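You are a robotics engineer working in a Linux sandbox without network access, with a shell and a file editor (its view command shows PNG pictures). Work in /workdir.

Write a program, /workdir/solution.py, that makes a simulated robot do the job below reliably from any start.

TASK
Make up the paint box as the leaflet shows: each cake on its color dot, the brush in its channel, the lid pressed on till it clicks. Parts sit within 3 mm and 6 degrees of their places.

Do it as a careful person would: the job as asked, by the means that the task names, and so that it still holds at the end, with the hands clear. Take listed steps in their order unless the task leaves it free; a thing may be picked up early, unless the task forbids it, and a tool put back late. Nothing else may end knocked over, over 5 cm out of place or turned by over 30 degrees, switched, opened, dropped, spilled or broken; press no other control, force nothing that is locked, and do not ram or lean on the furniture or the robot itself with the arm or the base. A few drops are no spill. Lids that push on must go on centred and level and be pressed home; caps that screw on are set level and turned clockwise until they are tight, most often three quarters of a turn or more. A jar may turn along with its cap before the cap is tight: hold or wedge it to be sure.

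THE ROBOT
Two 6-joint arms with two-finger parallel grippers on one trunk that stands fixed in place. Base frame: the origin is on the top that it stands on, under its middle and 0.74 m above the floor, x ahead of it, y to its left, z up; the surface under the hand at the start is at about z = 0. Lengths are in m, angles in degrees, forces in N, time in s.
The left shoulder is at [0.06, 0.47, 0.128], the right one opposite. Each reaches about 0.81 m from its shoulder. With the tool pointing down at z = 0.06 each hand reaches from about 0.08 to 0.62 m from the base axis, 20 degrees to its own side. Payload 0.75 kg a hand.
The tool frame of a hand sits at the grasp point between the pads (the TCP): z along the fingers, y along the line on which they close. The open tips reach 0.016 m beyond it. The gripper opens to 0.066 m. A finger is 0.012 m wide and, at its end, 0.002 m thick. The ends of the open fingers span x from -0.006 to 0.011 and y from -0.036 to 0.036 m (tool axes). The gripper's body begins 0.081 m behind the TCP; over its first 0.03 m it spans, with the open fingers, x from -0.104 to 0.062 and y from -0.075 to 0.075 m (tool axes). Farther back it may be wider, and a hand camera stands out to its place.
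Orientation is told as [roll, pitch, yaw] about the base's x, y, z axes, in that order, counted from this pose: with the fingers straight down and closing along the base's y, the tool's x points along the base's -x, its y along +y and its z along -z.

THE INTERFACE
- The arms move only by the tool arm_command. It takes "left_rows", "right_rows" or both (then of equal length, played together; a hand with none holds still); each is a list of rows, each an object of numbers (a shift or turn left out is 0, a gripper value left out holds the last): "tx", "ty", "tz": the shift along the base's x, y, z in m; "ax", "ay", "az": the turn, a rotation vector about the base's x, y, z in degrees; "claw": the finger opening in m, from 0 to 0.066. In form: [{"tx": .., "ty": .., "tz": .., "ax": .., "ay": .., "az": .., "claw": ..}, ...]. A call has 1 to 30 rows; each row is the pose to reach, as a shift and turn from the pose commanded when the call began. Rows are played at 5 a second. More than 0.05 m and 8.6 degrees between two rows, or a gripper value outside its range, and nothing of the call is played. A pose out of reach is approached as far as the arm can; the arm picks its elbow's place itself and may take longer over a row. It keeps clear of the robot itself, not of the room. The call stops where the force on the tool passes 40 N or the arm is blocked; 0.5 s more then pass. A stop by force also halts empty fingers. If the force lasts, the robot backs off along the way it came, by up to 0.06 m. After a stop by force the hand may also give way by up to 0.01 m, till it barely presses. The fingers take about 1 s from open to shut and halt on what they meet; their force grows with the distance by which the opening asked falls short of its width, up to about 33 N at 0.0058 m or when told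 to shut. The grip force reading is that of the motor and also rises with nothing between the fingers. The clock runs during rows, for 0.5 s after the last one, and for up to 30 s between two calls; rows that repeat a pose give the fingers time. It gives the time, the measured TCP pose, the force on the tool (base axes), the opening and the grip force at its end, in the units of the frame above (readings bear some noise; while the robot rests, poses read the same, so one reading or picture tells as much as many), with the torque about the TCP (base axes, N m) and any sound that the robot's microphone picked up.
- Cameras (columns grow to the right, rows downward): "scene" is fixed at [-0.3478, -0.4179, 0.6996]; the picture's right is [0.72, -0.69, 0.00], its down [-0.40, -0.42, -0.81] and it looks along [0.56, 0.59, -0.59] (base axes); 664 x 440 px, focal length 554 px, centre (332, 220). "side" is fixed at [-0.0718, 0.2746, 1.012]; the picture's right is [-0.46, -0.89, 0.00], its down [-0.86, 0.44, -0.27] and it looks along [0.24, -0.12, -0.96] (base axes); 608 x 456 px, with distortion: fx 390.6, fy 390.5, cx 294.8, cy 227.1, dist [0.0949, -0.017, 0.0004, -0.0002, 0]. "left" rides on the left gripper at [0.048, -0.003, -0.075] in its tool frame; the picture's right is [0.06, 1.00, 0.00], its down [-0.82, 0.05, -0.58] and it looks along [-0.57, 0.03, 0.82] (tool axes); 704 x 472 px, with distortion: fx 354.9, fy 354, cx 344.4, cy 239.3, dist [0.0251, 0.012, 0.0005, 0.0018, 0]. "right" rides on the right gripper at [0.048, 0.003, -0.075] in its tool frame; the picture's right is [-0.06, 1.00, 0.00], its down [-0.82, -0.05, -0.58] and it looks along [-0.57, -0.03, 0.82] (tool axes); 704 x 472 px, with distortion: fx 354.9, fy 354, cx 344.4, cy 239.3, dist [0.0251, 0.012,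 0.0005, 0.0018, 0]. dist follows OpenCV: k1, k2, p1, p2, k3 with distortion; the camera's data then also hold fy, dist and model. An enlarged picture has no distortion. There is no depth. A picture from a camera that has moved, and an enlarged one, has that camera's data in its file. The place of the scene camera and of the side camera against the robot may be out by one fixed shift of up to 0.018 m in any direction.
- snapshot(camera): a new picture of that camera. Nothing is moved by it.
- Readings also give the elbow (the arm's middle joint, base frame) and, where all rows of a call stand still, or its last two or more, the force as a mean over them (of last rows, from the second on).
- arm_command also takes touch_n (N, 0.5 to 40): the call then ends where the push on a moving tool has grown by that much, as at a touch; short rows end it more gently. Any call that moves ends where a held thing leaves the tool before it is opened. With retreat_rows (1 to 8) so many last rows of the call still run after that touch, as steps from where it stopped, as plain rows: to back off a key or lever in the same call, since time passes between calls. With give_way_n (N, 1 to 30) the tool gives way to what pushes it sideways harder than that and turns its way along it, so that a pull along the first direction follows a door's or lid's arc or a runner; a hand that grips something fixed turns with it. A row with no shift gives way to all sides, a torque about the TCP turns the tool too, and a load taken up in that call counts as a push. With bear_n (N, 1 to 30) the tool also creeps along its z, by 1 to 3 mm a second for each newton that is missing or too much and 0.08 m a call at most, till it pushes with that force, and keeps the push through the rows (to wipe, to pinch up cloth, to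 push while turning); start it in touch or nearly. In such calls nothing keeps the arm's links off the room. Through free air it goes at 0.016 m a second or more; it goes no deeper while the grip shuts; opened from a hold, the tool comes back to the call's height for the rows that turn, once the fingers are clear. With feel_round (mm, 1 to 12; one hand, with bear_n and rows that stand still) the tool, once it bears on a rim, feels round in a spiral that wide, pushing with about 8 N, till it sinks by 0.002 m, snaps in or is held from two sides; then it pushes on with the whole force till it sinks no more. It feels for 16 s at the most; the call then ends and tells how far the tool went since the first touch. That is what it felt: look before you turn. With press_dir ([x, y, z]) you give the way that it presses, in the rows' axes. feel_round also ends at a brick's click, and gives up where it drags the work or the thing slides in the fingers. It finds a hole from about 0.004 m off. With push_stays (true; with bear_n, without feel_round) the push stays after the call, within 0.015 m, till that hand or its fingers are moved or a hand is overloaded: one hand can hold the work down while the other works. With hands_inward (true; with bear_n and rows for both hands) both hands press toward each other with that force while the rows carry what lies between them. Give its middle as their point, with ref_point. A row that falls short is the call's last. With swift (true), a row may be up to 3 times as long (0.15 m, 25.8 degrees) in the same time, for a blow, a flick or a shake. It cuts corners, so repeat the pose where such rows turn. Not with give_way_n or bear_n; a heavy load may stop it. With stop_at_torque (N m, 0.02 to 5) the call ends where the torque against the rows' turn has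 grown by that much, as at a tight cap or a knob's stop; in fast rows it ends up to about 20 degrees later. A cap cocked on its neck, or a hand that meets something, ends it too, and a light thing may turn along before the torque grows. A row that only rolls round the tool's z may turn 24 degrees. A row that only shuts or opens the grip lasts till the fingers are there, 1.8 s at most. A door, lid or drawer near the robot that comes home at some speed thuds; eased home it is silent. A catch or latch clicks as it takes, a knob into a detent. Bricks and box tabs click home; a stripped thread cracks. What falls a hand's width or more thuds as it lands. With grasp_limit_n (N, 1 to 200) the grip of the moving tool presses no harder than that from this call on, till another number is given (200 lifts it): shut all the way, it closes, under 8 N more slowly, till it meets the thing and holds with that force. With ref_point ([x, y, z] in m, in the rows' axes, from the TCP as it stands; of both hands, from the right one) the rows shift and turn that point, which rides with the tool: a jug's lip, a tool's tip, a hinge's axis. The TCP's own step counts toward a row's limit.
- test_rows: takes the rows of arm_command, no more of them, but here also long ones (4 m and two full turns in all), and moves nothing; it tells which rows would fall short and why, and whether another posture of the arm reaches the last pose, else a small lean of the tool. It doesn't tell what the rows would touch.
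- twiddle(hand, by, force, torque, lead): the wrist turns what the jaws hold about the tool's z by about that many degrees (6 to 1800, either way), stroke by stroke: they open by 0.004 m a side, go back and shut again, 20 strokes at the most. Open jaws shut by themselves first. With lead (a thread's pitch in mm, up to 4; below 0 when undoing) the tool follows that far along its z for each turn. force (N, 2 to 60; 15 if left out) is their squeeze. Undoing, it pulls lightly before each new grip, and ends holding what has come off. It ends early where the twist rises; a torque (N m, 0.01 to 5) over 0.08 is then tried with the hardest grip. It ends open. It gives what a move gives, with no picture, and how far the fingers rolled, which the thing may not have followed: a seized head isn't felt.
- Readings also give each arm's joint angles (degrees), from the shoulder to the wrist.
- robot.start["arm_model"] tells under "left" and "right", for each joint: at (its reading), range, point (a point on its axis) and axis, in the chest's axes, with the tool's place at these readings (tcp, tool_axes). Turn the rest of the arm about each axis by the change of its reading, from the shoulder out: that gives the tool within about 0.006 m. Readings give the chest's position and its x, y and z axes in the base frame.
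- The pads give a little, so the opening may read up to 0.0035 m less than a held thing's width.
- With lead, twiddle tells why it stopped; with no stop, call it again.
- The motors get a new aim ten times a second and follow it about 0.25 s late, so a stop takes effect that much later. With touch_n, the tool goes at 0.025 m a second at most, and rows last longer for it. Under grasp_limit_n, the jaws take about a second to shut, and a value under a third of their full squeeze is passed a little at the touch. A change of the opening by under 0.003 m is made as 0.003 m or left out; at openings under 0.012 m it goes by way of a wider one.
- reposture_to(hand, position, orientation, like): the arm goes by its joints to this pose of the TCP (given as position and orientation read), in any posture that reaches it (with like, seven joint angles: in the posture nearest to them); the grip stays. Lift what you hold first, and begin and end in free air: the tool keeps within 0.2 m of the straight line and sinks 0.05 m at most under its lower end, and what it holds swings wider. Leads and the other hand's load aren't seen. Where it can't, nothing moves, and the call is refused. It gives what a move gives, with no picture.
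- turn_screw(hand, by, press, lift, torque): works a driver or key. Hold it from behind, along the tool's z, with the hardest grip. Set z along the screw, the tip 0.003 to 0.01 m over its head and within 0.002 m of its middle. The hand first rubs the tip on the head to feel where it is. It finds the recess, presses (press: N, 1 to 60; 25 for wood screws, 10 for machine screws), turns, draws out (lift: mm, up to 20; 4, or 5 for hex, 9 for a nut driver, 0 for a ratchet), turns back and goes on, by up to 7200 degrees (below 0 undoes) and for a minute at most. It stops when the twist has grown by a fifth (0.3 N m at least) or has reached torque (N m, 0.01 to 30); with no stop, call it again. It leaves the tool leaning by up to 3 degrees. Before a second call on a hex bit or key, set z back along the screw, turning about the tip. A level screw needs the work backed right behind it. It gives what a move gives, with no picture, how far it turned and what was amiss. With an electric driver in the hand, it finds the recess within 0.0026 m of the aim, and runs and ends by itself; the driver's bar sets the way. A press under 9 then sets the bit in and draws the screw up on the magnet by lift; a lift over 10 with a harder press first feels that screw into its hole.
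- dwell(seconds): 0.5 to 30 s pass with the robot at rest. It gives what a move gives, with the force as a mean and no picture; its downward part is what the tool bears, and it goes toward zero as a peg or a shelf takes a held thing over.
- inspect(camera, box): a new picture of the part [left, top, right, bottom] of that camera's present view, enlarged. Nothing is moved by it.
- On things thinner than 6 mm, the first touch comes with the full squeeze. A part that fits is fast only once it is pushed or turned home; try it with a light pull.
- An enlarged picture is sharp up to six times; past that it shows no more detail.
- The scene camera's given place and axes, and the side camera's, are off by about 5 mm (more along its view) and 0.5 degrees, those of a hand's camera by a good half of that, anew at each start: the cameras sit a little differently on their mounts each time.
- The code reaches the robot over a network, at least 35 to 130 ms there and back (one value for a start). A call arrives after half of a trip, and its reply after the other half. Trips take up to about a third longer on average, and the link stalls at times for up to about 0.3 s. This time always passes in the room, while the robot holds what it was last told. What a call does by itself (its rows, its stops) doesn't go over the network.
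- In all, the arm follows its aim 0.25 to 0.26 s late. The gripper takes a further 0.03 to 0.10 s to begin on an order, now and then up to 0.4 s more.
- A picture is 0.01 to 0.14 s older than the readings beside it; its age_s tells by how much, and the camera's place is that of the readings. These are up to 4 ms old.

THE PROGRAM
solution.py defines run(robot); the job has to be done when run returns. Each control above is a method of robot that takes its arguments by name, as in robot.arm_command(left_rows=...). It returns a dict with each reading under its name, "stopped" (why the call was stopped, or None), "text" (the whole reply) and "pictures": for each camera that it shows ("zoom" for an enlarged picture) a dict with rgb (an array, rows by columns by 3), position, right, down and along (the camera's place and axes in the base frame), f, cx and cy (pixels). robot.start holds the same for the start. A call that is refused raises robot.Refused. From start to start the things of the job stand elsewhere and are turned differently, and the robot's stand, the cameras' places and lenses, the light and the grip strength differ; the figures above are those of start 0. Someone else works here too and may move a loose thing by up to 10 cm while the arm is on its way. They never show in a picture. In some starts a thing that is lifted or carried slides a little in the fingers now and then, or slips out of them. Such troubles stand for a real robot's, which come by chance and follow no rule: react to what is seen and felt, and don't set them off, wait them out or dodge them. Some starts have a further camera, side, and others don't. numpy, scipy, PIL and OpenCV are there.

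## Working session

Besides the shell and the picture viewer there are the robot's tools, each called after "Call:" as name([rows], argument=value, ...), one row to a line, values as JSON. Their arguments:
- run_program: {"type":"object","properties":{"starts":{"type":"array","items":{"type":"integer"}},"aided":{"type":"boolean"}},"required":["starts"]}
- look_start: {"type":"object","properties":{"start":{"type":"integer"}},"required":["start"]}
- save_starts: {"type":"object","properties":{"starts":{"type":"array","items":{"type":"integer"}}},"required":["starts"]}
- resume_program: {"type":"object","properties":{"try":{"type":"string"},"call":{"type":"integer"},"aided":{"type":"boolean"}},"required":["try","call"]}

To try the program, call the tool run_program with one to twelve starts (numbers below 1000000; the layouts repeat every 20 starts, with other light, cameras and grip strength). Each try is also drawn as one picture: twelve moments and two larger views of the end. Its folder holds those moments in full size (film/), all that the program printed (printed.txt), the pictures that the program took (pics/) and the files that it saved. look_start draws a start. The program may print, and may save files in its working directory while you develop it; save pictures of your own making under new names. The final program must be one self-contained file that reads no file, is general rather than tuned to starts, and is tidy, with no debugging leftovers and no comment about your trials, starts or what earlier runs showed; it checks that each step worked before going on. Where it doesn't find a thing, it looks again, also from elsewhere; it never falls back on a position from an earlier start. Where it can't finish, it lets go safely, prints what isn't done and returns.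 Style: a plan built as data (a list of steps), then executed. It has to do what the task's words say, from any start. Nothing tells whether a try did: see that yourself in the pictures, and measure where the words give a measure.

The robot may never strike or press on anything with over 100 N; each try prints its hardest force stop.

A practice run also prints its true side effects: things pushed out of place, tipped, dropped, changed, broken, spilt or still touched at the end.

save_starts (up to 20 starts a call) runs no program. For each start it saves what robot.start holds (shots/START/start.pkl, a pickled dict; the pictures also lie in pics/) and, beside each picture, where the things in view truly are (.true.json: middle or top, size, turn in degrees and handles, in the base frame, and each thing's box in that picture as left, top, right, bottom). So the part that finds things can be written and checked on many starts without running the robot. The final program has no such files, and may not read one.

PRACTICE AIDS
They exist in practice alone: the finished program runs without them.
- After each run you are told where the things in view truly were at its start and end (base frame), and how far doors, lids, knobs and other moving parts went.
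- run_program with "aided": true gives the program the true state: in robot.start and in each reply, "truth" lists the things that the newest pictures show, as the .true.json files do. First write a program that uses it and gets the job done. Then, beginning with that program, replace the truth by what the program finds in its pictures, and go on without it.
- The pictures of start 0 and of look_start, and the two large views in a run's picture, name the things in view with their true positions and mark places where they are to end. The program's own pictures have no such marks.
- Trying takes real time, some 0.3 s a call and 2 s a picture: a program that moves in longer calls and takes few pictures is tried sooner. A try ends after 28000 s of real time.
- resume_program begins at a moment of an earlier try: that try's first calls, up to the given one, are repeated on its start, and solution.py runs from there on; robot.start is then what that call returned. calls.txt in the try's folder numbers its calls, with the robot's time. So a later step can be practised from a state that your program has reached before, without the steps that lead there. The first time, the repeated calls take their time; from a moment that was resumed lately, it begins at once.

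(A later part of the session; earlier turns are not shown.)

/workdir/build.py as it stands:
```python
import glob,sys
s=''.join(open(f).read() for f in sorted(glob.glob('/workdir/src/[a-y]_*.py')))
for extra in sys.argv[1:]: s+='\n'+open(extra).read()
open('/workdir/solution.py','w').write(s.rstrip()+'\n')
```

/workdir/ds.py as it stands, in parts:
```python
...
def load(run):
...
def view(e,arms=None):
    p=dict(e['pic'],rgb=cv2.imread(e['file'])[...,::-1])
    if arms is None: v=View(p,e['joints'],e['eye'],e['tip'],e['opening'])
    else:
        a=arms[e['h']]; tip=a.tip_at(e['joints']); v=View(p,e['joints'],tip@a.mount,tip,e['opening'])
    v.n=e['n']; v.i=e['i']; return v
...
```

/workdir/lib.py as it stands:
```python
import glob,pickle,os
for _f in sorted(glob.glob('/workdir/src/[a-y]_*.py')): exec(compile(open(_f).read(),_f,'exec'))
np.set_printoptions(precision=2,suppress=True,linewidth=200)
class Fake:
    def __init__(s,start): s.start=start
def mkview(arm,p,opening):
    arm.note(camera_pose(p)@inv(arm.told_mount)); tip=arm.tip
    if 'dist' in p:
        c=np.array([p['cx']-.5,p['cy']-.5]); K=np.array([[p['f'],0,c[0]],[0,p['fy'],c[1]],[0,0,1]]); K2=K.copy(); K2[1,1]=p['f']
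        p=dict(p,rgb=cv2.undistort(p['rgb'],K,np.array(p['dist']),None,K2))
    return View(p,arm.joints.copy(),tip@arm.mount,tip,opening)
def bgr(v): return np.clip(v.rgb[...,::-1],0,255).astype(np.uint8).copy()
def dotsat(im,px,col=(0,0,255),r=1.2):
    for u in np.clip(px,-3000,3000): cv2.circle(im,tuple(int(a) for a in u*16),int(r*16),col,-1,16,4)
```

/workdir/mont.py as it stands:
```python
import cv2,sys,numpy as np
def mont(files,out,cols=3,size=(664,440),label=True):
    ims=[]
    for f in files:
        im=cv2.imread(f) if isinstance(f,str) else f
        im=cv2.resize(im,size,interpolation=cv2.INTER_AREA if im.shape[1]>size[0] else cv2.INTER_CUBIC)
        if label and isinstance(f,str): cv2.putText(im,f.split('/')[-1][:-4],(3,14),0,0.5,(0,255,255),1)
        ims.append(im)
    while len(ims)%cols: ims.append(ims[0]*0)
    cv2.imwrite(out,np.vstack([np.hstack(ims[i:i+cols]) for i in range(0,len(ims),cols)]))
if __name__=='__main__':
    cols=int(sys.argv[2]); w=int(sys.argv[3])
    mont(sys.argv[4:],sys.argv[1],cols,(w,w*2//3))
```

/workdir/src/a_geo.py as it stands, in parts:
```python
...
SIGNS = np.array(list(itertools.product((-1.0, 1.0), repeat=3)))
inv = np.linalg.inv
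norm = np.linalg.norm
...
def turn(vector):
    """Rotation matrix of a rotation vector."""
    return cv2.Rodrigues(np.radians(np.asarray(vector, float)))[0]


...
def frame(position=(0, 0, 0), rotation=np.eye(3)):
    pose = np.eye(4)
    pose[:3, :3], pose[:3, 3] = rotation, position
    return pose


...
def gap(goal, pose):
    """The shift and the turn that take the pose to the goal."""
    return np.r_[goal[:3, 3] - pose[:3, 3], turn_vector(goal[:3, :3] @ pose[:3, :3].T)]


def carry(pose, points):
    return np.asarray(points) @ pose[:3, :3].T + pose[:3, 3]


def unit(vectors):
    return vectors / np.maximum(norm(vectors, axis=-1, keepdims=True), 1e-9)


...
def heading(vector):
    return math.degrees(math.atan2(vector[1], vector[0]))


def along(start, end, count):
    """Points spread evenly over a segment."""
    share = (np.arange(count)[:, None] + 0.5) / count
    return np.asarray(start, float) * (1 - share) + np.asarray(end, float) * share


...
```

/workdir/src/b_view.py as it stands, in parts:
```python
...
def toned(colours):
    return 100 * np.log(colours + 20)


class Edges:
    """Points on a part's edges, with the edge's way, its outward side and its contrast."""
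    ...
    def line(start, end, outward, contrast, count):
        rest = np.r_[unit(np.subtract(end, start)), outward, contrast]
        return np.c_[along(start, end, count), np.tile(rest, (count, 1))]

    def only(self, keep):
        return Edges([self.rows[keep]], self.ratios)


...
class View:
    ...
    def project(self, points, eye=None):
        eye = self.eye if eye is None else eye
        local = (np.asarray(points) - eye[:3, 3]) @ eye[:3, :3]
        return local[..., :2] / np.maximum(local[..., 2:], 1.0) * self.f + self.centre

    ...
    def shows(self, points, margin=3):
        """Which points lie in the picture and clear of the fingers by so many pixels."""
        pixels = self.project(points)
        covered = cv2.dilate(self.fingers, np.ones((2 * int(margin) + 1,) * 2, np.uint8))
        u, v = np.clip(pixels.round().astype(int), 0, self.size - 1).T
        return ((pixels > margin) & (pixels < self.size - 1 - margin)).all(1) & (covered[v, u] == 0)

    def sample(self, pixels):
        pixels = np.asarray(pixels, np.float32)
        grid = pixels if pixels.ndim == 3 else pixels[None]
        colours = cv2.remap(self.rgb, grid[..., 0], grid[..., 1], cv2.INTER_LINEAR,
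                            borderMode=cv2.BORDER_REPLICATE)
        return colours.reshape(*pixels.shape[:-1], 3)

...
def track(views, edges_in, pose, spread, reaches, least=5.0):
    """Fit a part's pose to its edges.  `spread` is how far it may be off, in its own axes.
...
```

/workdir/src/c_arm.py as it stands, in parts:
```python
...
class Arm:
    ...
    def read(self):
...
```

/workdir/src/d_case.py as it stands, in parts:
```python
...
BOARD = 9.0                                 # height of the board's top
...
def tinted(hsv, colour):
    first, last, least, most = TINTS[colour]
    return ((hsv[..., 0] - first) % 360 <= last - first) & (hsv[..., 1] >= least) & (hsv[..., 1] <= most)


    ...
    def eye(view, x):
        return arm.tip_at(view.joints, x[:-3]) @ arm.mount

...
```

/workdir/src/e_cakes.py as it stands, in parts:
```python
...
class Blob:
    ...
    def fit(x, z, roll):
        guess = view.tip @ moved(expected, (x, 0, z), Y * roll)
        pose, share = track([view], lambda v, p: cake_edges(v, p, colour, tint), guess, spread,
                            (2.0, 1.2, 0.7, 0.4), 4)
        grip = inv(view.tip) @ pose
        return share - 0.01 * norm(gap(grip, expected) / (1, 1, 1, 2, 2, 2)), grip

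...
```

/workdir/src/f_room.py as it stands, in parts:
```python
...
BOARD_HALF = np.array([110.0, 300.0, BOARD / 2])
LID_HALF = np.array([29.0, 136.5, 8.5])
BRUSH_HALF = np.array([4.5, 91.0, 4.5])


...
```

View /workdir/v/a.png

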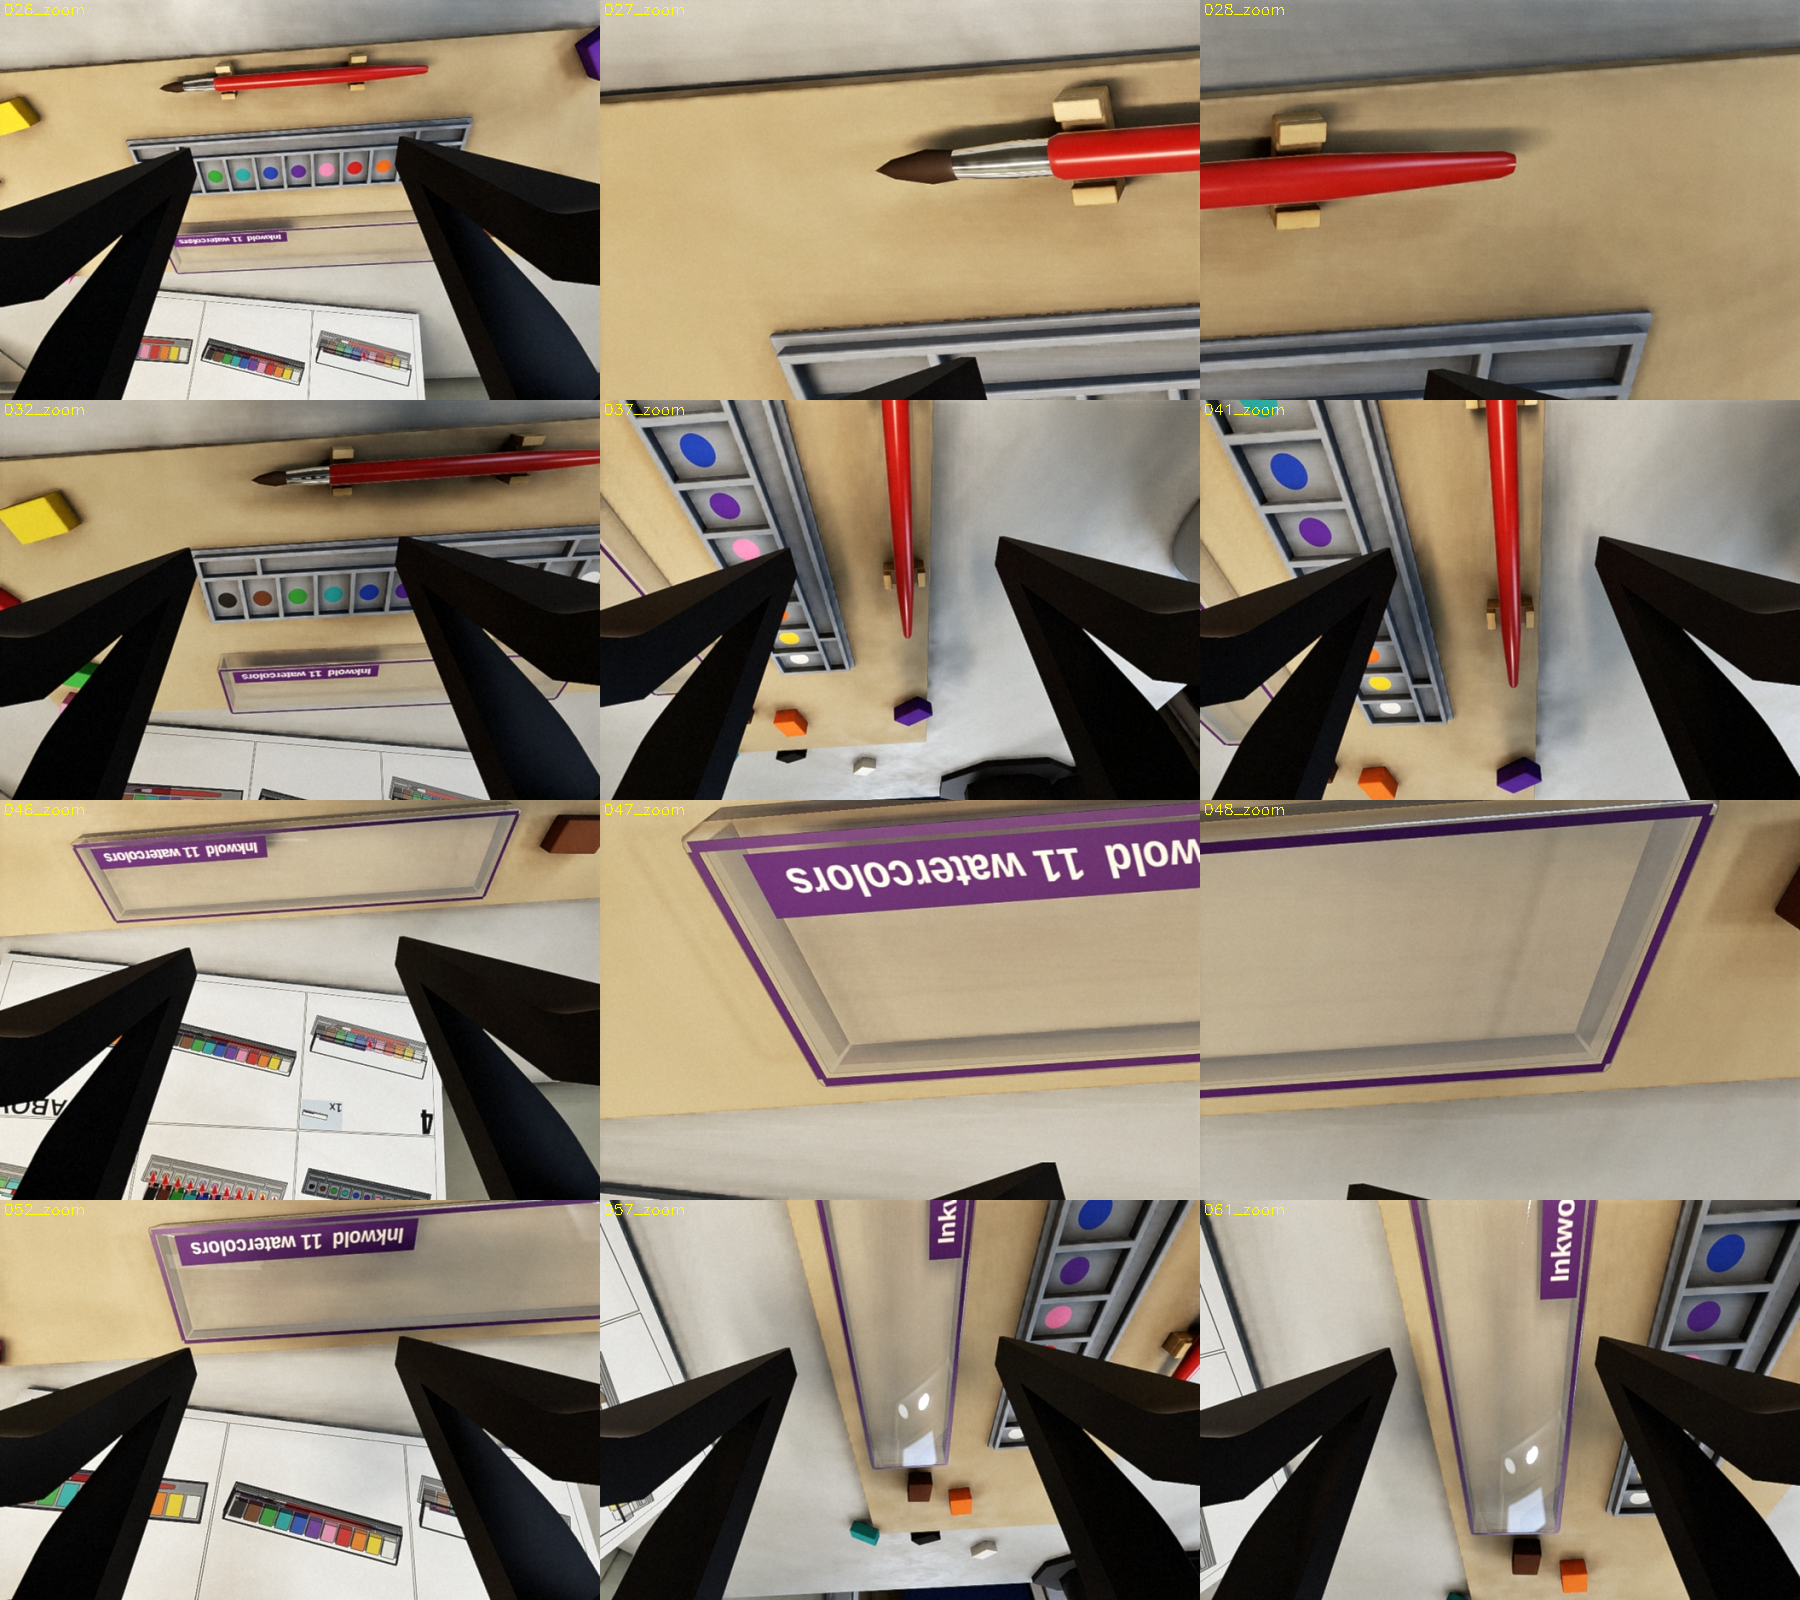

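```bash
cd /workdir && cat >> ds.py <<'EOF'
def ortho(v,pose,xr,yr,k=5,z=0):
    """rows = x, cols = y of the pose's frame"""
    ys=np.arange(yr[0],yr[1],1/k); xs=np.arange(xr[0],xr[1],1/k)
    P=np.stack([*np.meshgrid(xs,ys,indexing='ij'),np.full((len(xs),len(ys)),z)],-1)
    px=v.project(carry(pose,P)); im=np.clip(v.sample(px),0,255).astype(np.uint8)[...,::-1].copy()
    im[((px<0)|(px>v.size-1)).any(-1)]=0
    return im
def ticks(im,xr,yr,k=5,step=10):
    for y in range(int(np.ceil(yr[0]/step))*step,int(yr[1]),step):
        u=int((y-yr[0])*k); cv2.line(im,(u,0),(u,8),(0,0,0)); cv2.putText(im,str(y),(u+2,18),0,.35,(0,0,0))
    for x in range(int(np.ceil(xr[0]/5))*5,int(xr[1]),5):
        u=int((x-xr[0])*k); cv2.line(im,(0,u),(8,u),(0,0,0)); cv2.putText(im,str(x),(10,u+3),0,.35,(0,0,0))
    return im
EOF
cat > t.py <<'EOF'
exec(open('ds.py').read())
d,arms=load('runs/017_start22'); L=d['log'][-12:]; case=L[0]['state']['case']; print(case[:3,3],heading(case[:3,0]))
B=case@frame((-70,0,13)); ims=[]
for i in (0,1,2,3):
    v=view(L[i]); im=ortho(v,B,(-15,15),(-140,140)); ims.append(ticks(im,(-15,15),(-140,140)))
    xs=np.arange(-15,15,.1); 
    if i:
      out=[]
      for y in range(-92,93,4):
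        px=v.project(carry(B,np.c_[xs,xs*0+y,xs*0]))
        if ((px<0)|(px>v.size-1)).any(): continue
        c=v.sample(px); r=(c[:,0]>2*c[:,1])&(c[:,0]>60)
        if r.any():
            ray=unit((v.eye[:3,3]-carry(B,(0,y,0)))*(1,0,1))
            out.append(f'{y}:{(xs[r].max()-xs[r].min())*ray[2]/2:.1f}@{(xs[r].max()+xs[r].min())/2:.1f}')
      print(i,' '.join(out))
Ld=case@frame((91,0,17))
for i in (6,7,8):
    v=view(L[i]); ims.append(ticks(ortho(v,Ld,(-35,35),(-140,140)),(-35,35),(-140,140)))
cv2.imwrite('v/a.png',np.vstack(ims))
EOF
python3 t.py; grep -A12 -i -E '"name": "(paint brush|paint case lid)"' shots/2/pics/000_side.true.json | tr -d ' \n' | cut -c1-600
```

```text
[265.25 -33.88   9.  ] 0.23479256442817253
1 -52:4.2@0.5 -48:4.8@0.2 -44:4.7@0.4 -40:4.7@0.4 -36:4.6@0.5 -32:4.6@0.4 -28:4.5@0.4 -24:4.6@0.4
2 24:4.6@0.4 28:4.6@0.4 32:4.6@0.4 36:4.6@0.4 40:4.8@0.3 44:4.9@0.3 48:4.7@0.5 52:4.6@0.4 56:4.3@0.4 60:4.1@0.3 64:3.9@0.3 68:3.7@0.3 72:3.4@0.3 76:3.2@0.4 80:3.1@0.3 84:2.9@0.3 88:2.5@0.4
3 -52:0.9@-0.6 -48:4.7@0.8 -44:4.6@0.7 -40:4.8@0.8 -36:4.7@0.7 -32:4.6@0.7 -28:4.6@0.8 -24:4.6@0.8 -20:4.7@0.8 -16:4.7@0.8 -12:4.6@0.7 -8:4.6@0.8 -4:4.7@0.8 0:4.7@0.8 4:4.7@0.8 8:4.5@0.8 12:4.5@0.9 16:4.5@0.8 20:4.7@0.9 24:4.8@1.0 28:4.8@0.8 32:4.9@0.9 36:4.9@0.9 40:4.8@0.9 44:4.9@1.0 48:4.6@0.9 52:4.4@0.9 56:4.2@0.9 60:4.0@0.9 64:3.8@0.9 68:3.6@0.9
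{"time_s":0.0,"things":[{"name":"paintcake","centre":[0.269,0.348,0.007],"size":[0.02,0.031,0.013],"yaw":148.0,"tilt":0,"foot_top_z":[0.0,0.013],"box":[159,188,176,205]},{"name":"paintcake","centre":[0.216,-0.242,0.016],"size":[0.02,0.031,0.013],"yaw":11.0,"tilt":0,"foot_top_z":[0.009,0.022],"box":[433,247,450,259]},{"name":"paintcake","centre":[0.316,0.187,0.016],"size":[0.02,0.031,0.013],"yaw":-174.0,"tilt":0,"foot_top_z":[0.009,0.022],"box":[237,178,252,189]},{"name":"paintcake","centre":[0.274,-0.31,0.016],"size":[0.02,0.031,0.013],"yaw":-149.0,"tilt":0,"foot_top_z":[0.009,0.022],"box":[46
```

View /workdir/v/a.png

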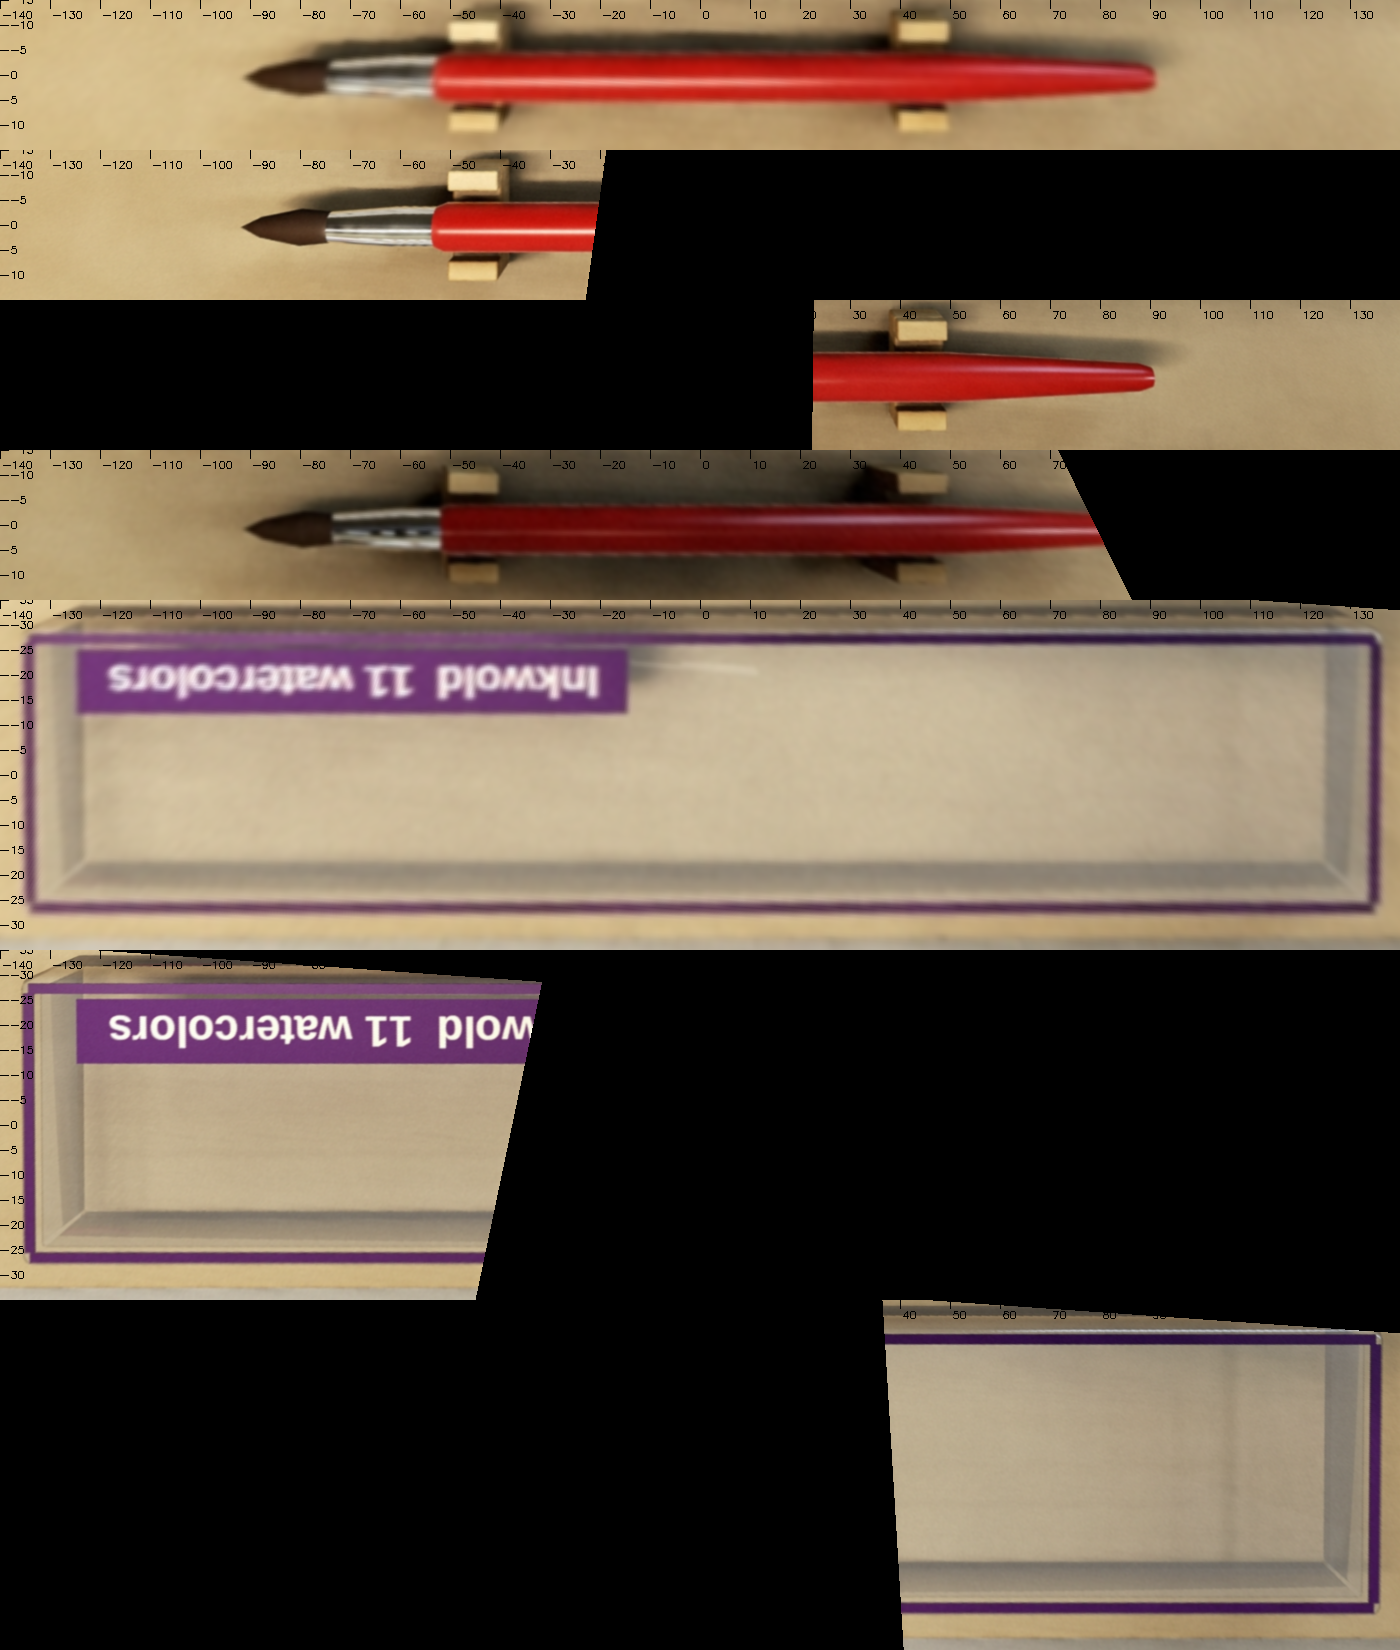

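```bash
cd /workdir && cat >> src/b_view.py <<'EOF'
def locate(view, height, marks, yaws=range(0, 360, 4)):
    """The level pose that best puts a part's marks, each a mask and its points, where a view has them."""
    grid = np.stack(np.meshgrid(np.arange(20, 520, 2.0), np.arange(-480, 480, 2.0), [height], indexing="ij"), -1)[:, :, 0]
    pixels = view.project(grid).astype(np.float32)
    maps = [cv2.remap(cv2.dilate(mask.astype(np.float32), np.ones((3, 3))), pixels[..., 0], pixels[..., 1],
                      cv2.INTER_LINEAR) for mask, _ in marks]
    maps = [cv2.GaussianBlur(cv2.dilate(plan, np.ones((3, 3))), (0, 0), 1.2) for plan in maps]
    best = (None, -1.0)
    for yaw in yaws:
        votes = 0
        for plan, (_, points) in zip(maps, marks):
            kernel = np.zeros((145, 145), np.float32)
            np.add.at(kernel, tuple(((points @ turn(Z * yaw).T)[:, :2] / 2 + 72).round().astype(int).T), 1)
            votes = votes + cv2.filter2D(plan, -1, kernel, borderType=cv2.BORDER_CONSTANT)
        if votes.max() > best[1]:
            best = frame(grid[np.unravel_index(votes.argmax(), votes.shape)], turn(Z * yaw)), votes.max()
    return best[0], best[1] / sum(len(points) for _, points in marks)


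EOF
cat > src/ee_long.py <<'EOF'
# ------------------------------------------------------------------ the brush and the lid

# The brush's frame lies in its middle, with y toward the end of the handle.
HANDLE = np.array([[-53.0, 4.5], [48.0, 4.5], [88.0, 2.4], [91.0, 1.0]])        # y and radius
BRUSH_HALF = np.array([4.5, 91.0, 4.5])
FROM_RED = (-0.82, 0.41, 0.41)
# The lid's frame lies in the middle of its top, with the label toward -x and -y.
LID_HALF = np.array([29.0, 136.5, 8.5])
LID_LINES = np.array([26.9, 134.5])
LABEL, LABEL_HALF = np.array([-18.3, -70.0, 0.0]), np.array([6.35, 55.0])
FROM_PURPLE = (-0.3, 0.9, -0.4)


def brush_edges(view, pose):
    sight = unit(carry(inv(pose), view.eye[:3, 3]) * (1, 0, 1))
    across = np.cross(Y, sight)
    rows = [Edges.line(Y * (first + 2) + out * thick, Y * last + out * thin, out, FROM_RED, int((last - first) / 3))
            for (first, thick), (last, thin) in zip(HANDLE[:2], HANDLE[1:3]) for out in (across, -across)]
    for y, radius, out in ((HANDLE[0, 0], 3.6, -Y), (HANDLE[-1, 0], 0.0, Y)):
        middle = Y * y + sight * radius
        rows.append(Edges.line(middle - across * 1.2, middle + across * 1.2, out, FROM_RED, 8))
    edges = Edges(rows, ratios=True)
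    return edges.only(view.shows(carry(pose, edges.points), 4))


def lid_edges(view, pose):
    rows = []
    for middle, half, sign, counts in ((np.zeros(3), LID_LINES + 1, 1, (12, 45)), (np.zeros(3), LID_LINES - 1, -1, (12, 45)),
                                       (LABEL, LABEL_HALF, 1, (8, 16))):
        for (axis, way, across), side in itertools.product(((0, X, Y), (1, Y, X)), (-1, 1)):
            centre, span = middle + across * side * half[1 - axis], way * (half[axis] - 2)
            rows.append(Edges.line(centre - span, centre + span, across * side * sign, FROM_PURPLE, counts[axis]))
    edges = Edges(rows, ratios=True)
    return edges.only(view.shows(carry(pose, edges.points), 4))


def spot_brush(view):
    """The brush's pose in a view that shows the whole of it, and the share of its edges that agree."""
    fits = [(None, 0.0)]
    for height in (22.0, 13.0):
        marks = [(tinted(view.hsv, "red") & (view.hsv[..., 2] > 0.15), along(Y * -72, Y * 72, 72))]
        middle, votes = locate(view, height, marks, range(-88, 92, 4))
        for yaw in (0, 180) if votes > 0.75 else ():
            guess = middle @ frame(rotation=turn(Z * yaw)) @ frame(Y * -HANDLE[[0, -1], 0].mean())
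            pose, share = track([view], brush_edges, guess, [4, 4, 4, 0.5, 0.01, 3], (6, 4, 2, 1, 0.6), 6)
            fits.append((pose, share * view.shows(carry(pose, HANDLE[[0, -1], :1] * Y)).all()))
    return max(fits, key=lambda fit: fit[1])


def spot_lid(view):
    """The lid's pose in a view that shows most of it, and the share of its edges that agree."""
    red, green, blue = np.moveaxis(toned(view.rgb), 2, 0)
    corners = np.c_[SIGNS[[0, 2, 6, 4], :2] * LID_LINES, np.zeros(4)]
    lines = [along(a, b, int(norm(b - a) / 6) + 8) for a, b in zip(corners, np.roll(corners, 1, 0))]
    label = [along(LABEL + (x, -55, 0), LABEL + (x, 55, 0), 18) for x in (-1, 5)]
    guess, votes = locate(view, BOARD + 2 * LID_HALF[2],
                          [((np.minimum(red, blue) - green > 6) & (view.fingers == 0), np.vstack(lines + label))])
    if votes < 0.4:
        return None, 0.0
    return track([view], lid_edges, guess, [4, 4, 4, 2, 2, 3], (6, 4, 2, 1, 0.6), 4)


EOF
python3 - <<'EOF'
s=open('src/f_room.py').read()
s=s.replace("LID_HALF = np.array([29.0, 136.5, 8.5])\nBRUSH_HALF = np.array([4.5, 91.0, 4.5])\n","")
open('src/f_room.py','w').write(s)
for f in ('build.py','lib.py'):
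    s=open(f).read().replace("[a-y]_*.py","*.py"); open(f,'w').write(s)
EOF
cat > t.py <<'EOF'
exec(open('ds.py').read())
import time
for r in sorted(glob.glob('runs/017_*')):
    d,arms=load(r); L=[e for e in d['log'] if e['tag']]; case=L[0]['state']['case']; print(r)
    V=[view(e) for e in L]; tags=[e['tag'] for e in L]
    for name,spot,edges,sp in (('brush',spot_brush,brush_edges,[2,2,2,.5,.01,1]),('lid',spot_lid,lid_edges,[2,2,2,1,1,1])):
        t=time.time(); p,s=spot(V[tags.index(name+'0')]); 
        if p is None: print(name,'none'); continue
        print(name,gap(inv(case)@p,np.eye(4)),round(s,2),'t',round(time.time()-t,1))
        for v,tg in zip(V,tags):
            if tg.startswith(name) and tg[-1] in '123':
                q,s=track([v],edges,p,sp,(2,1,.6),4); print('   ',tg,gap(q,p),round(s,2))
    print(' false', [round(float(spot_brush(V[tags.index('lid1')])[1]),2), round(float(spot_lid(V[tags.index('brush2')])[1]),2),round(float(spot_lid(V[tags.index('brush0')])[1]),2)])
EOF
python3 t.py
```

```text
runs/017_start20
brush [-69.81   0.65  11.74   0.01  -0.     0.15] 0.99 t 0.4
    brush1 [ 0.45 -0.89  0.14 -0.03 -0.   -0.03] 0.99
    brush2 [-0.38 -0.88  0.42  0.01  0.   -0.13] 1.0
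    brush3 [-0.28 -0.99 -0.04 -0.02 -0.   -0.07] 1.0
lid [90.9   0.62 17.47  0.03 -0.52  0.02] 1.0 t 0.4
    lid1 [ 0.26 -0.18  0.78 -0.15 -0.22 -0.05] 0.97
    lid2 [-0.02  0.14  0.99  0.36  0.2   0.01] 0.99
    lid3 [-0.25 -0.15  0.38  0.23  0.27 -0.04] 0.99
 false [0.0, 0.0, 0.0]
runs/017_start22
brush [-69.28   0.2   12.27   0.03  -0.     0.06] 1.0 t 0.4
    brush1 [ 0.34  0.73 -0.7   0.1   0.   -0.13] 1.0
    brush2 [-0.28  0.07  2.05 -0.02 -0.   -0.05] 1.0
    brush3 [-0.58 -0.01  2.14 -0.03 -0.   -0.04] 1.0
lid [90.55  0.48 17.1  -0.09  0.05 -0.07] 1.0 t 0.4
    lid1 [ 0.77  0.47  0.18 -0.12 -0.27  0.02] 1.0
    lid2 [ 0.16 -0.16  0.26 -0.2   0.1   0.06] 0.87
    lid3 [ 0.43  0.28 -0.08 -0.27  0.11  0.07] 0.86
 false [0.0, 0.0, 0.9]
runs/017_start26
brush [-69.05   0.56  11.9    0.02   0.    -0.03] 0.98 t 0.5
    brush1 [ 0.63  0.23  0.06  0.1  -0.   -0.03] 1.0
    brush2 [-0.77  0.32  1.85  0.01 -0.    0.07] 1.0
    brush3 [-0.54  0.48  1.56  0.04 -0.    0.12] 1.0
lid [92.19 19.46 16.67  0.12  0.03 -5.61] 0.99 t 0.4
    lid1 [ 0.26 -0.06  0.37 -0.21 -0.37 -0.01] 0.99
    lid2 [ 0.18  0.34  0.9  -0.24 -0.04  0.06] 0.85
    lid3 [ 0.13  0.34  0.49 -0.4  -0.05  0.02] 0.85
 false [0.0, 0.0, 0.88]
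runs/017_start27
brush [-69.29   0.85  11.9    0.     0.     0.07] 0.99 t 0.4
    brush1 [ 0.13 -0.87 -0.12 -0.02  0.   -0.02] 1.0
    brush2 [-0.5  -0.65  0.66  0.01 -0.   -0.02] 1.0
    brush3 [-0.4  -1.16  0.45 -0.02  0.    0.06] 1.0
lid [91.1  -0.21 17.65 -0.07 -0.37 -0.04] 0.99 t 0.4
    lid1 [-0.33  0.11  0.58 -0.15 -0.18 -0.02] 0.95
    lid2 [-0.03  0.17  0.8   0.36  0.25  0.08] 0.97
    lid3 [ 0.28 -0.82  0.22  0.16  0.17  0.05] 0.94
 false [0.0, 0.0, 0.0]
```

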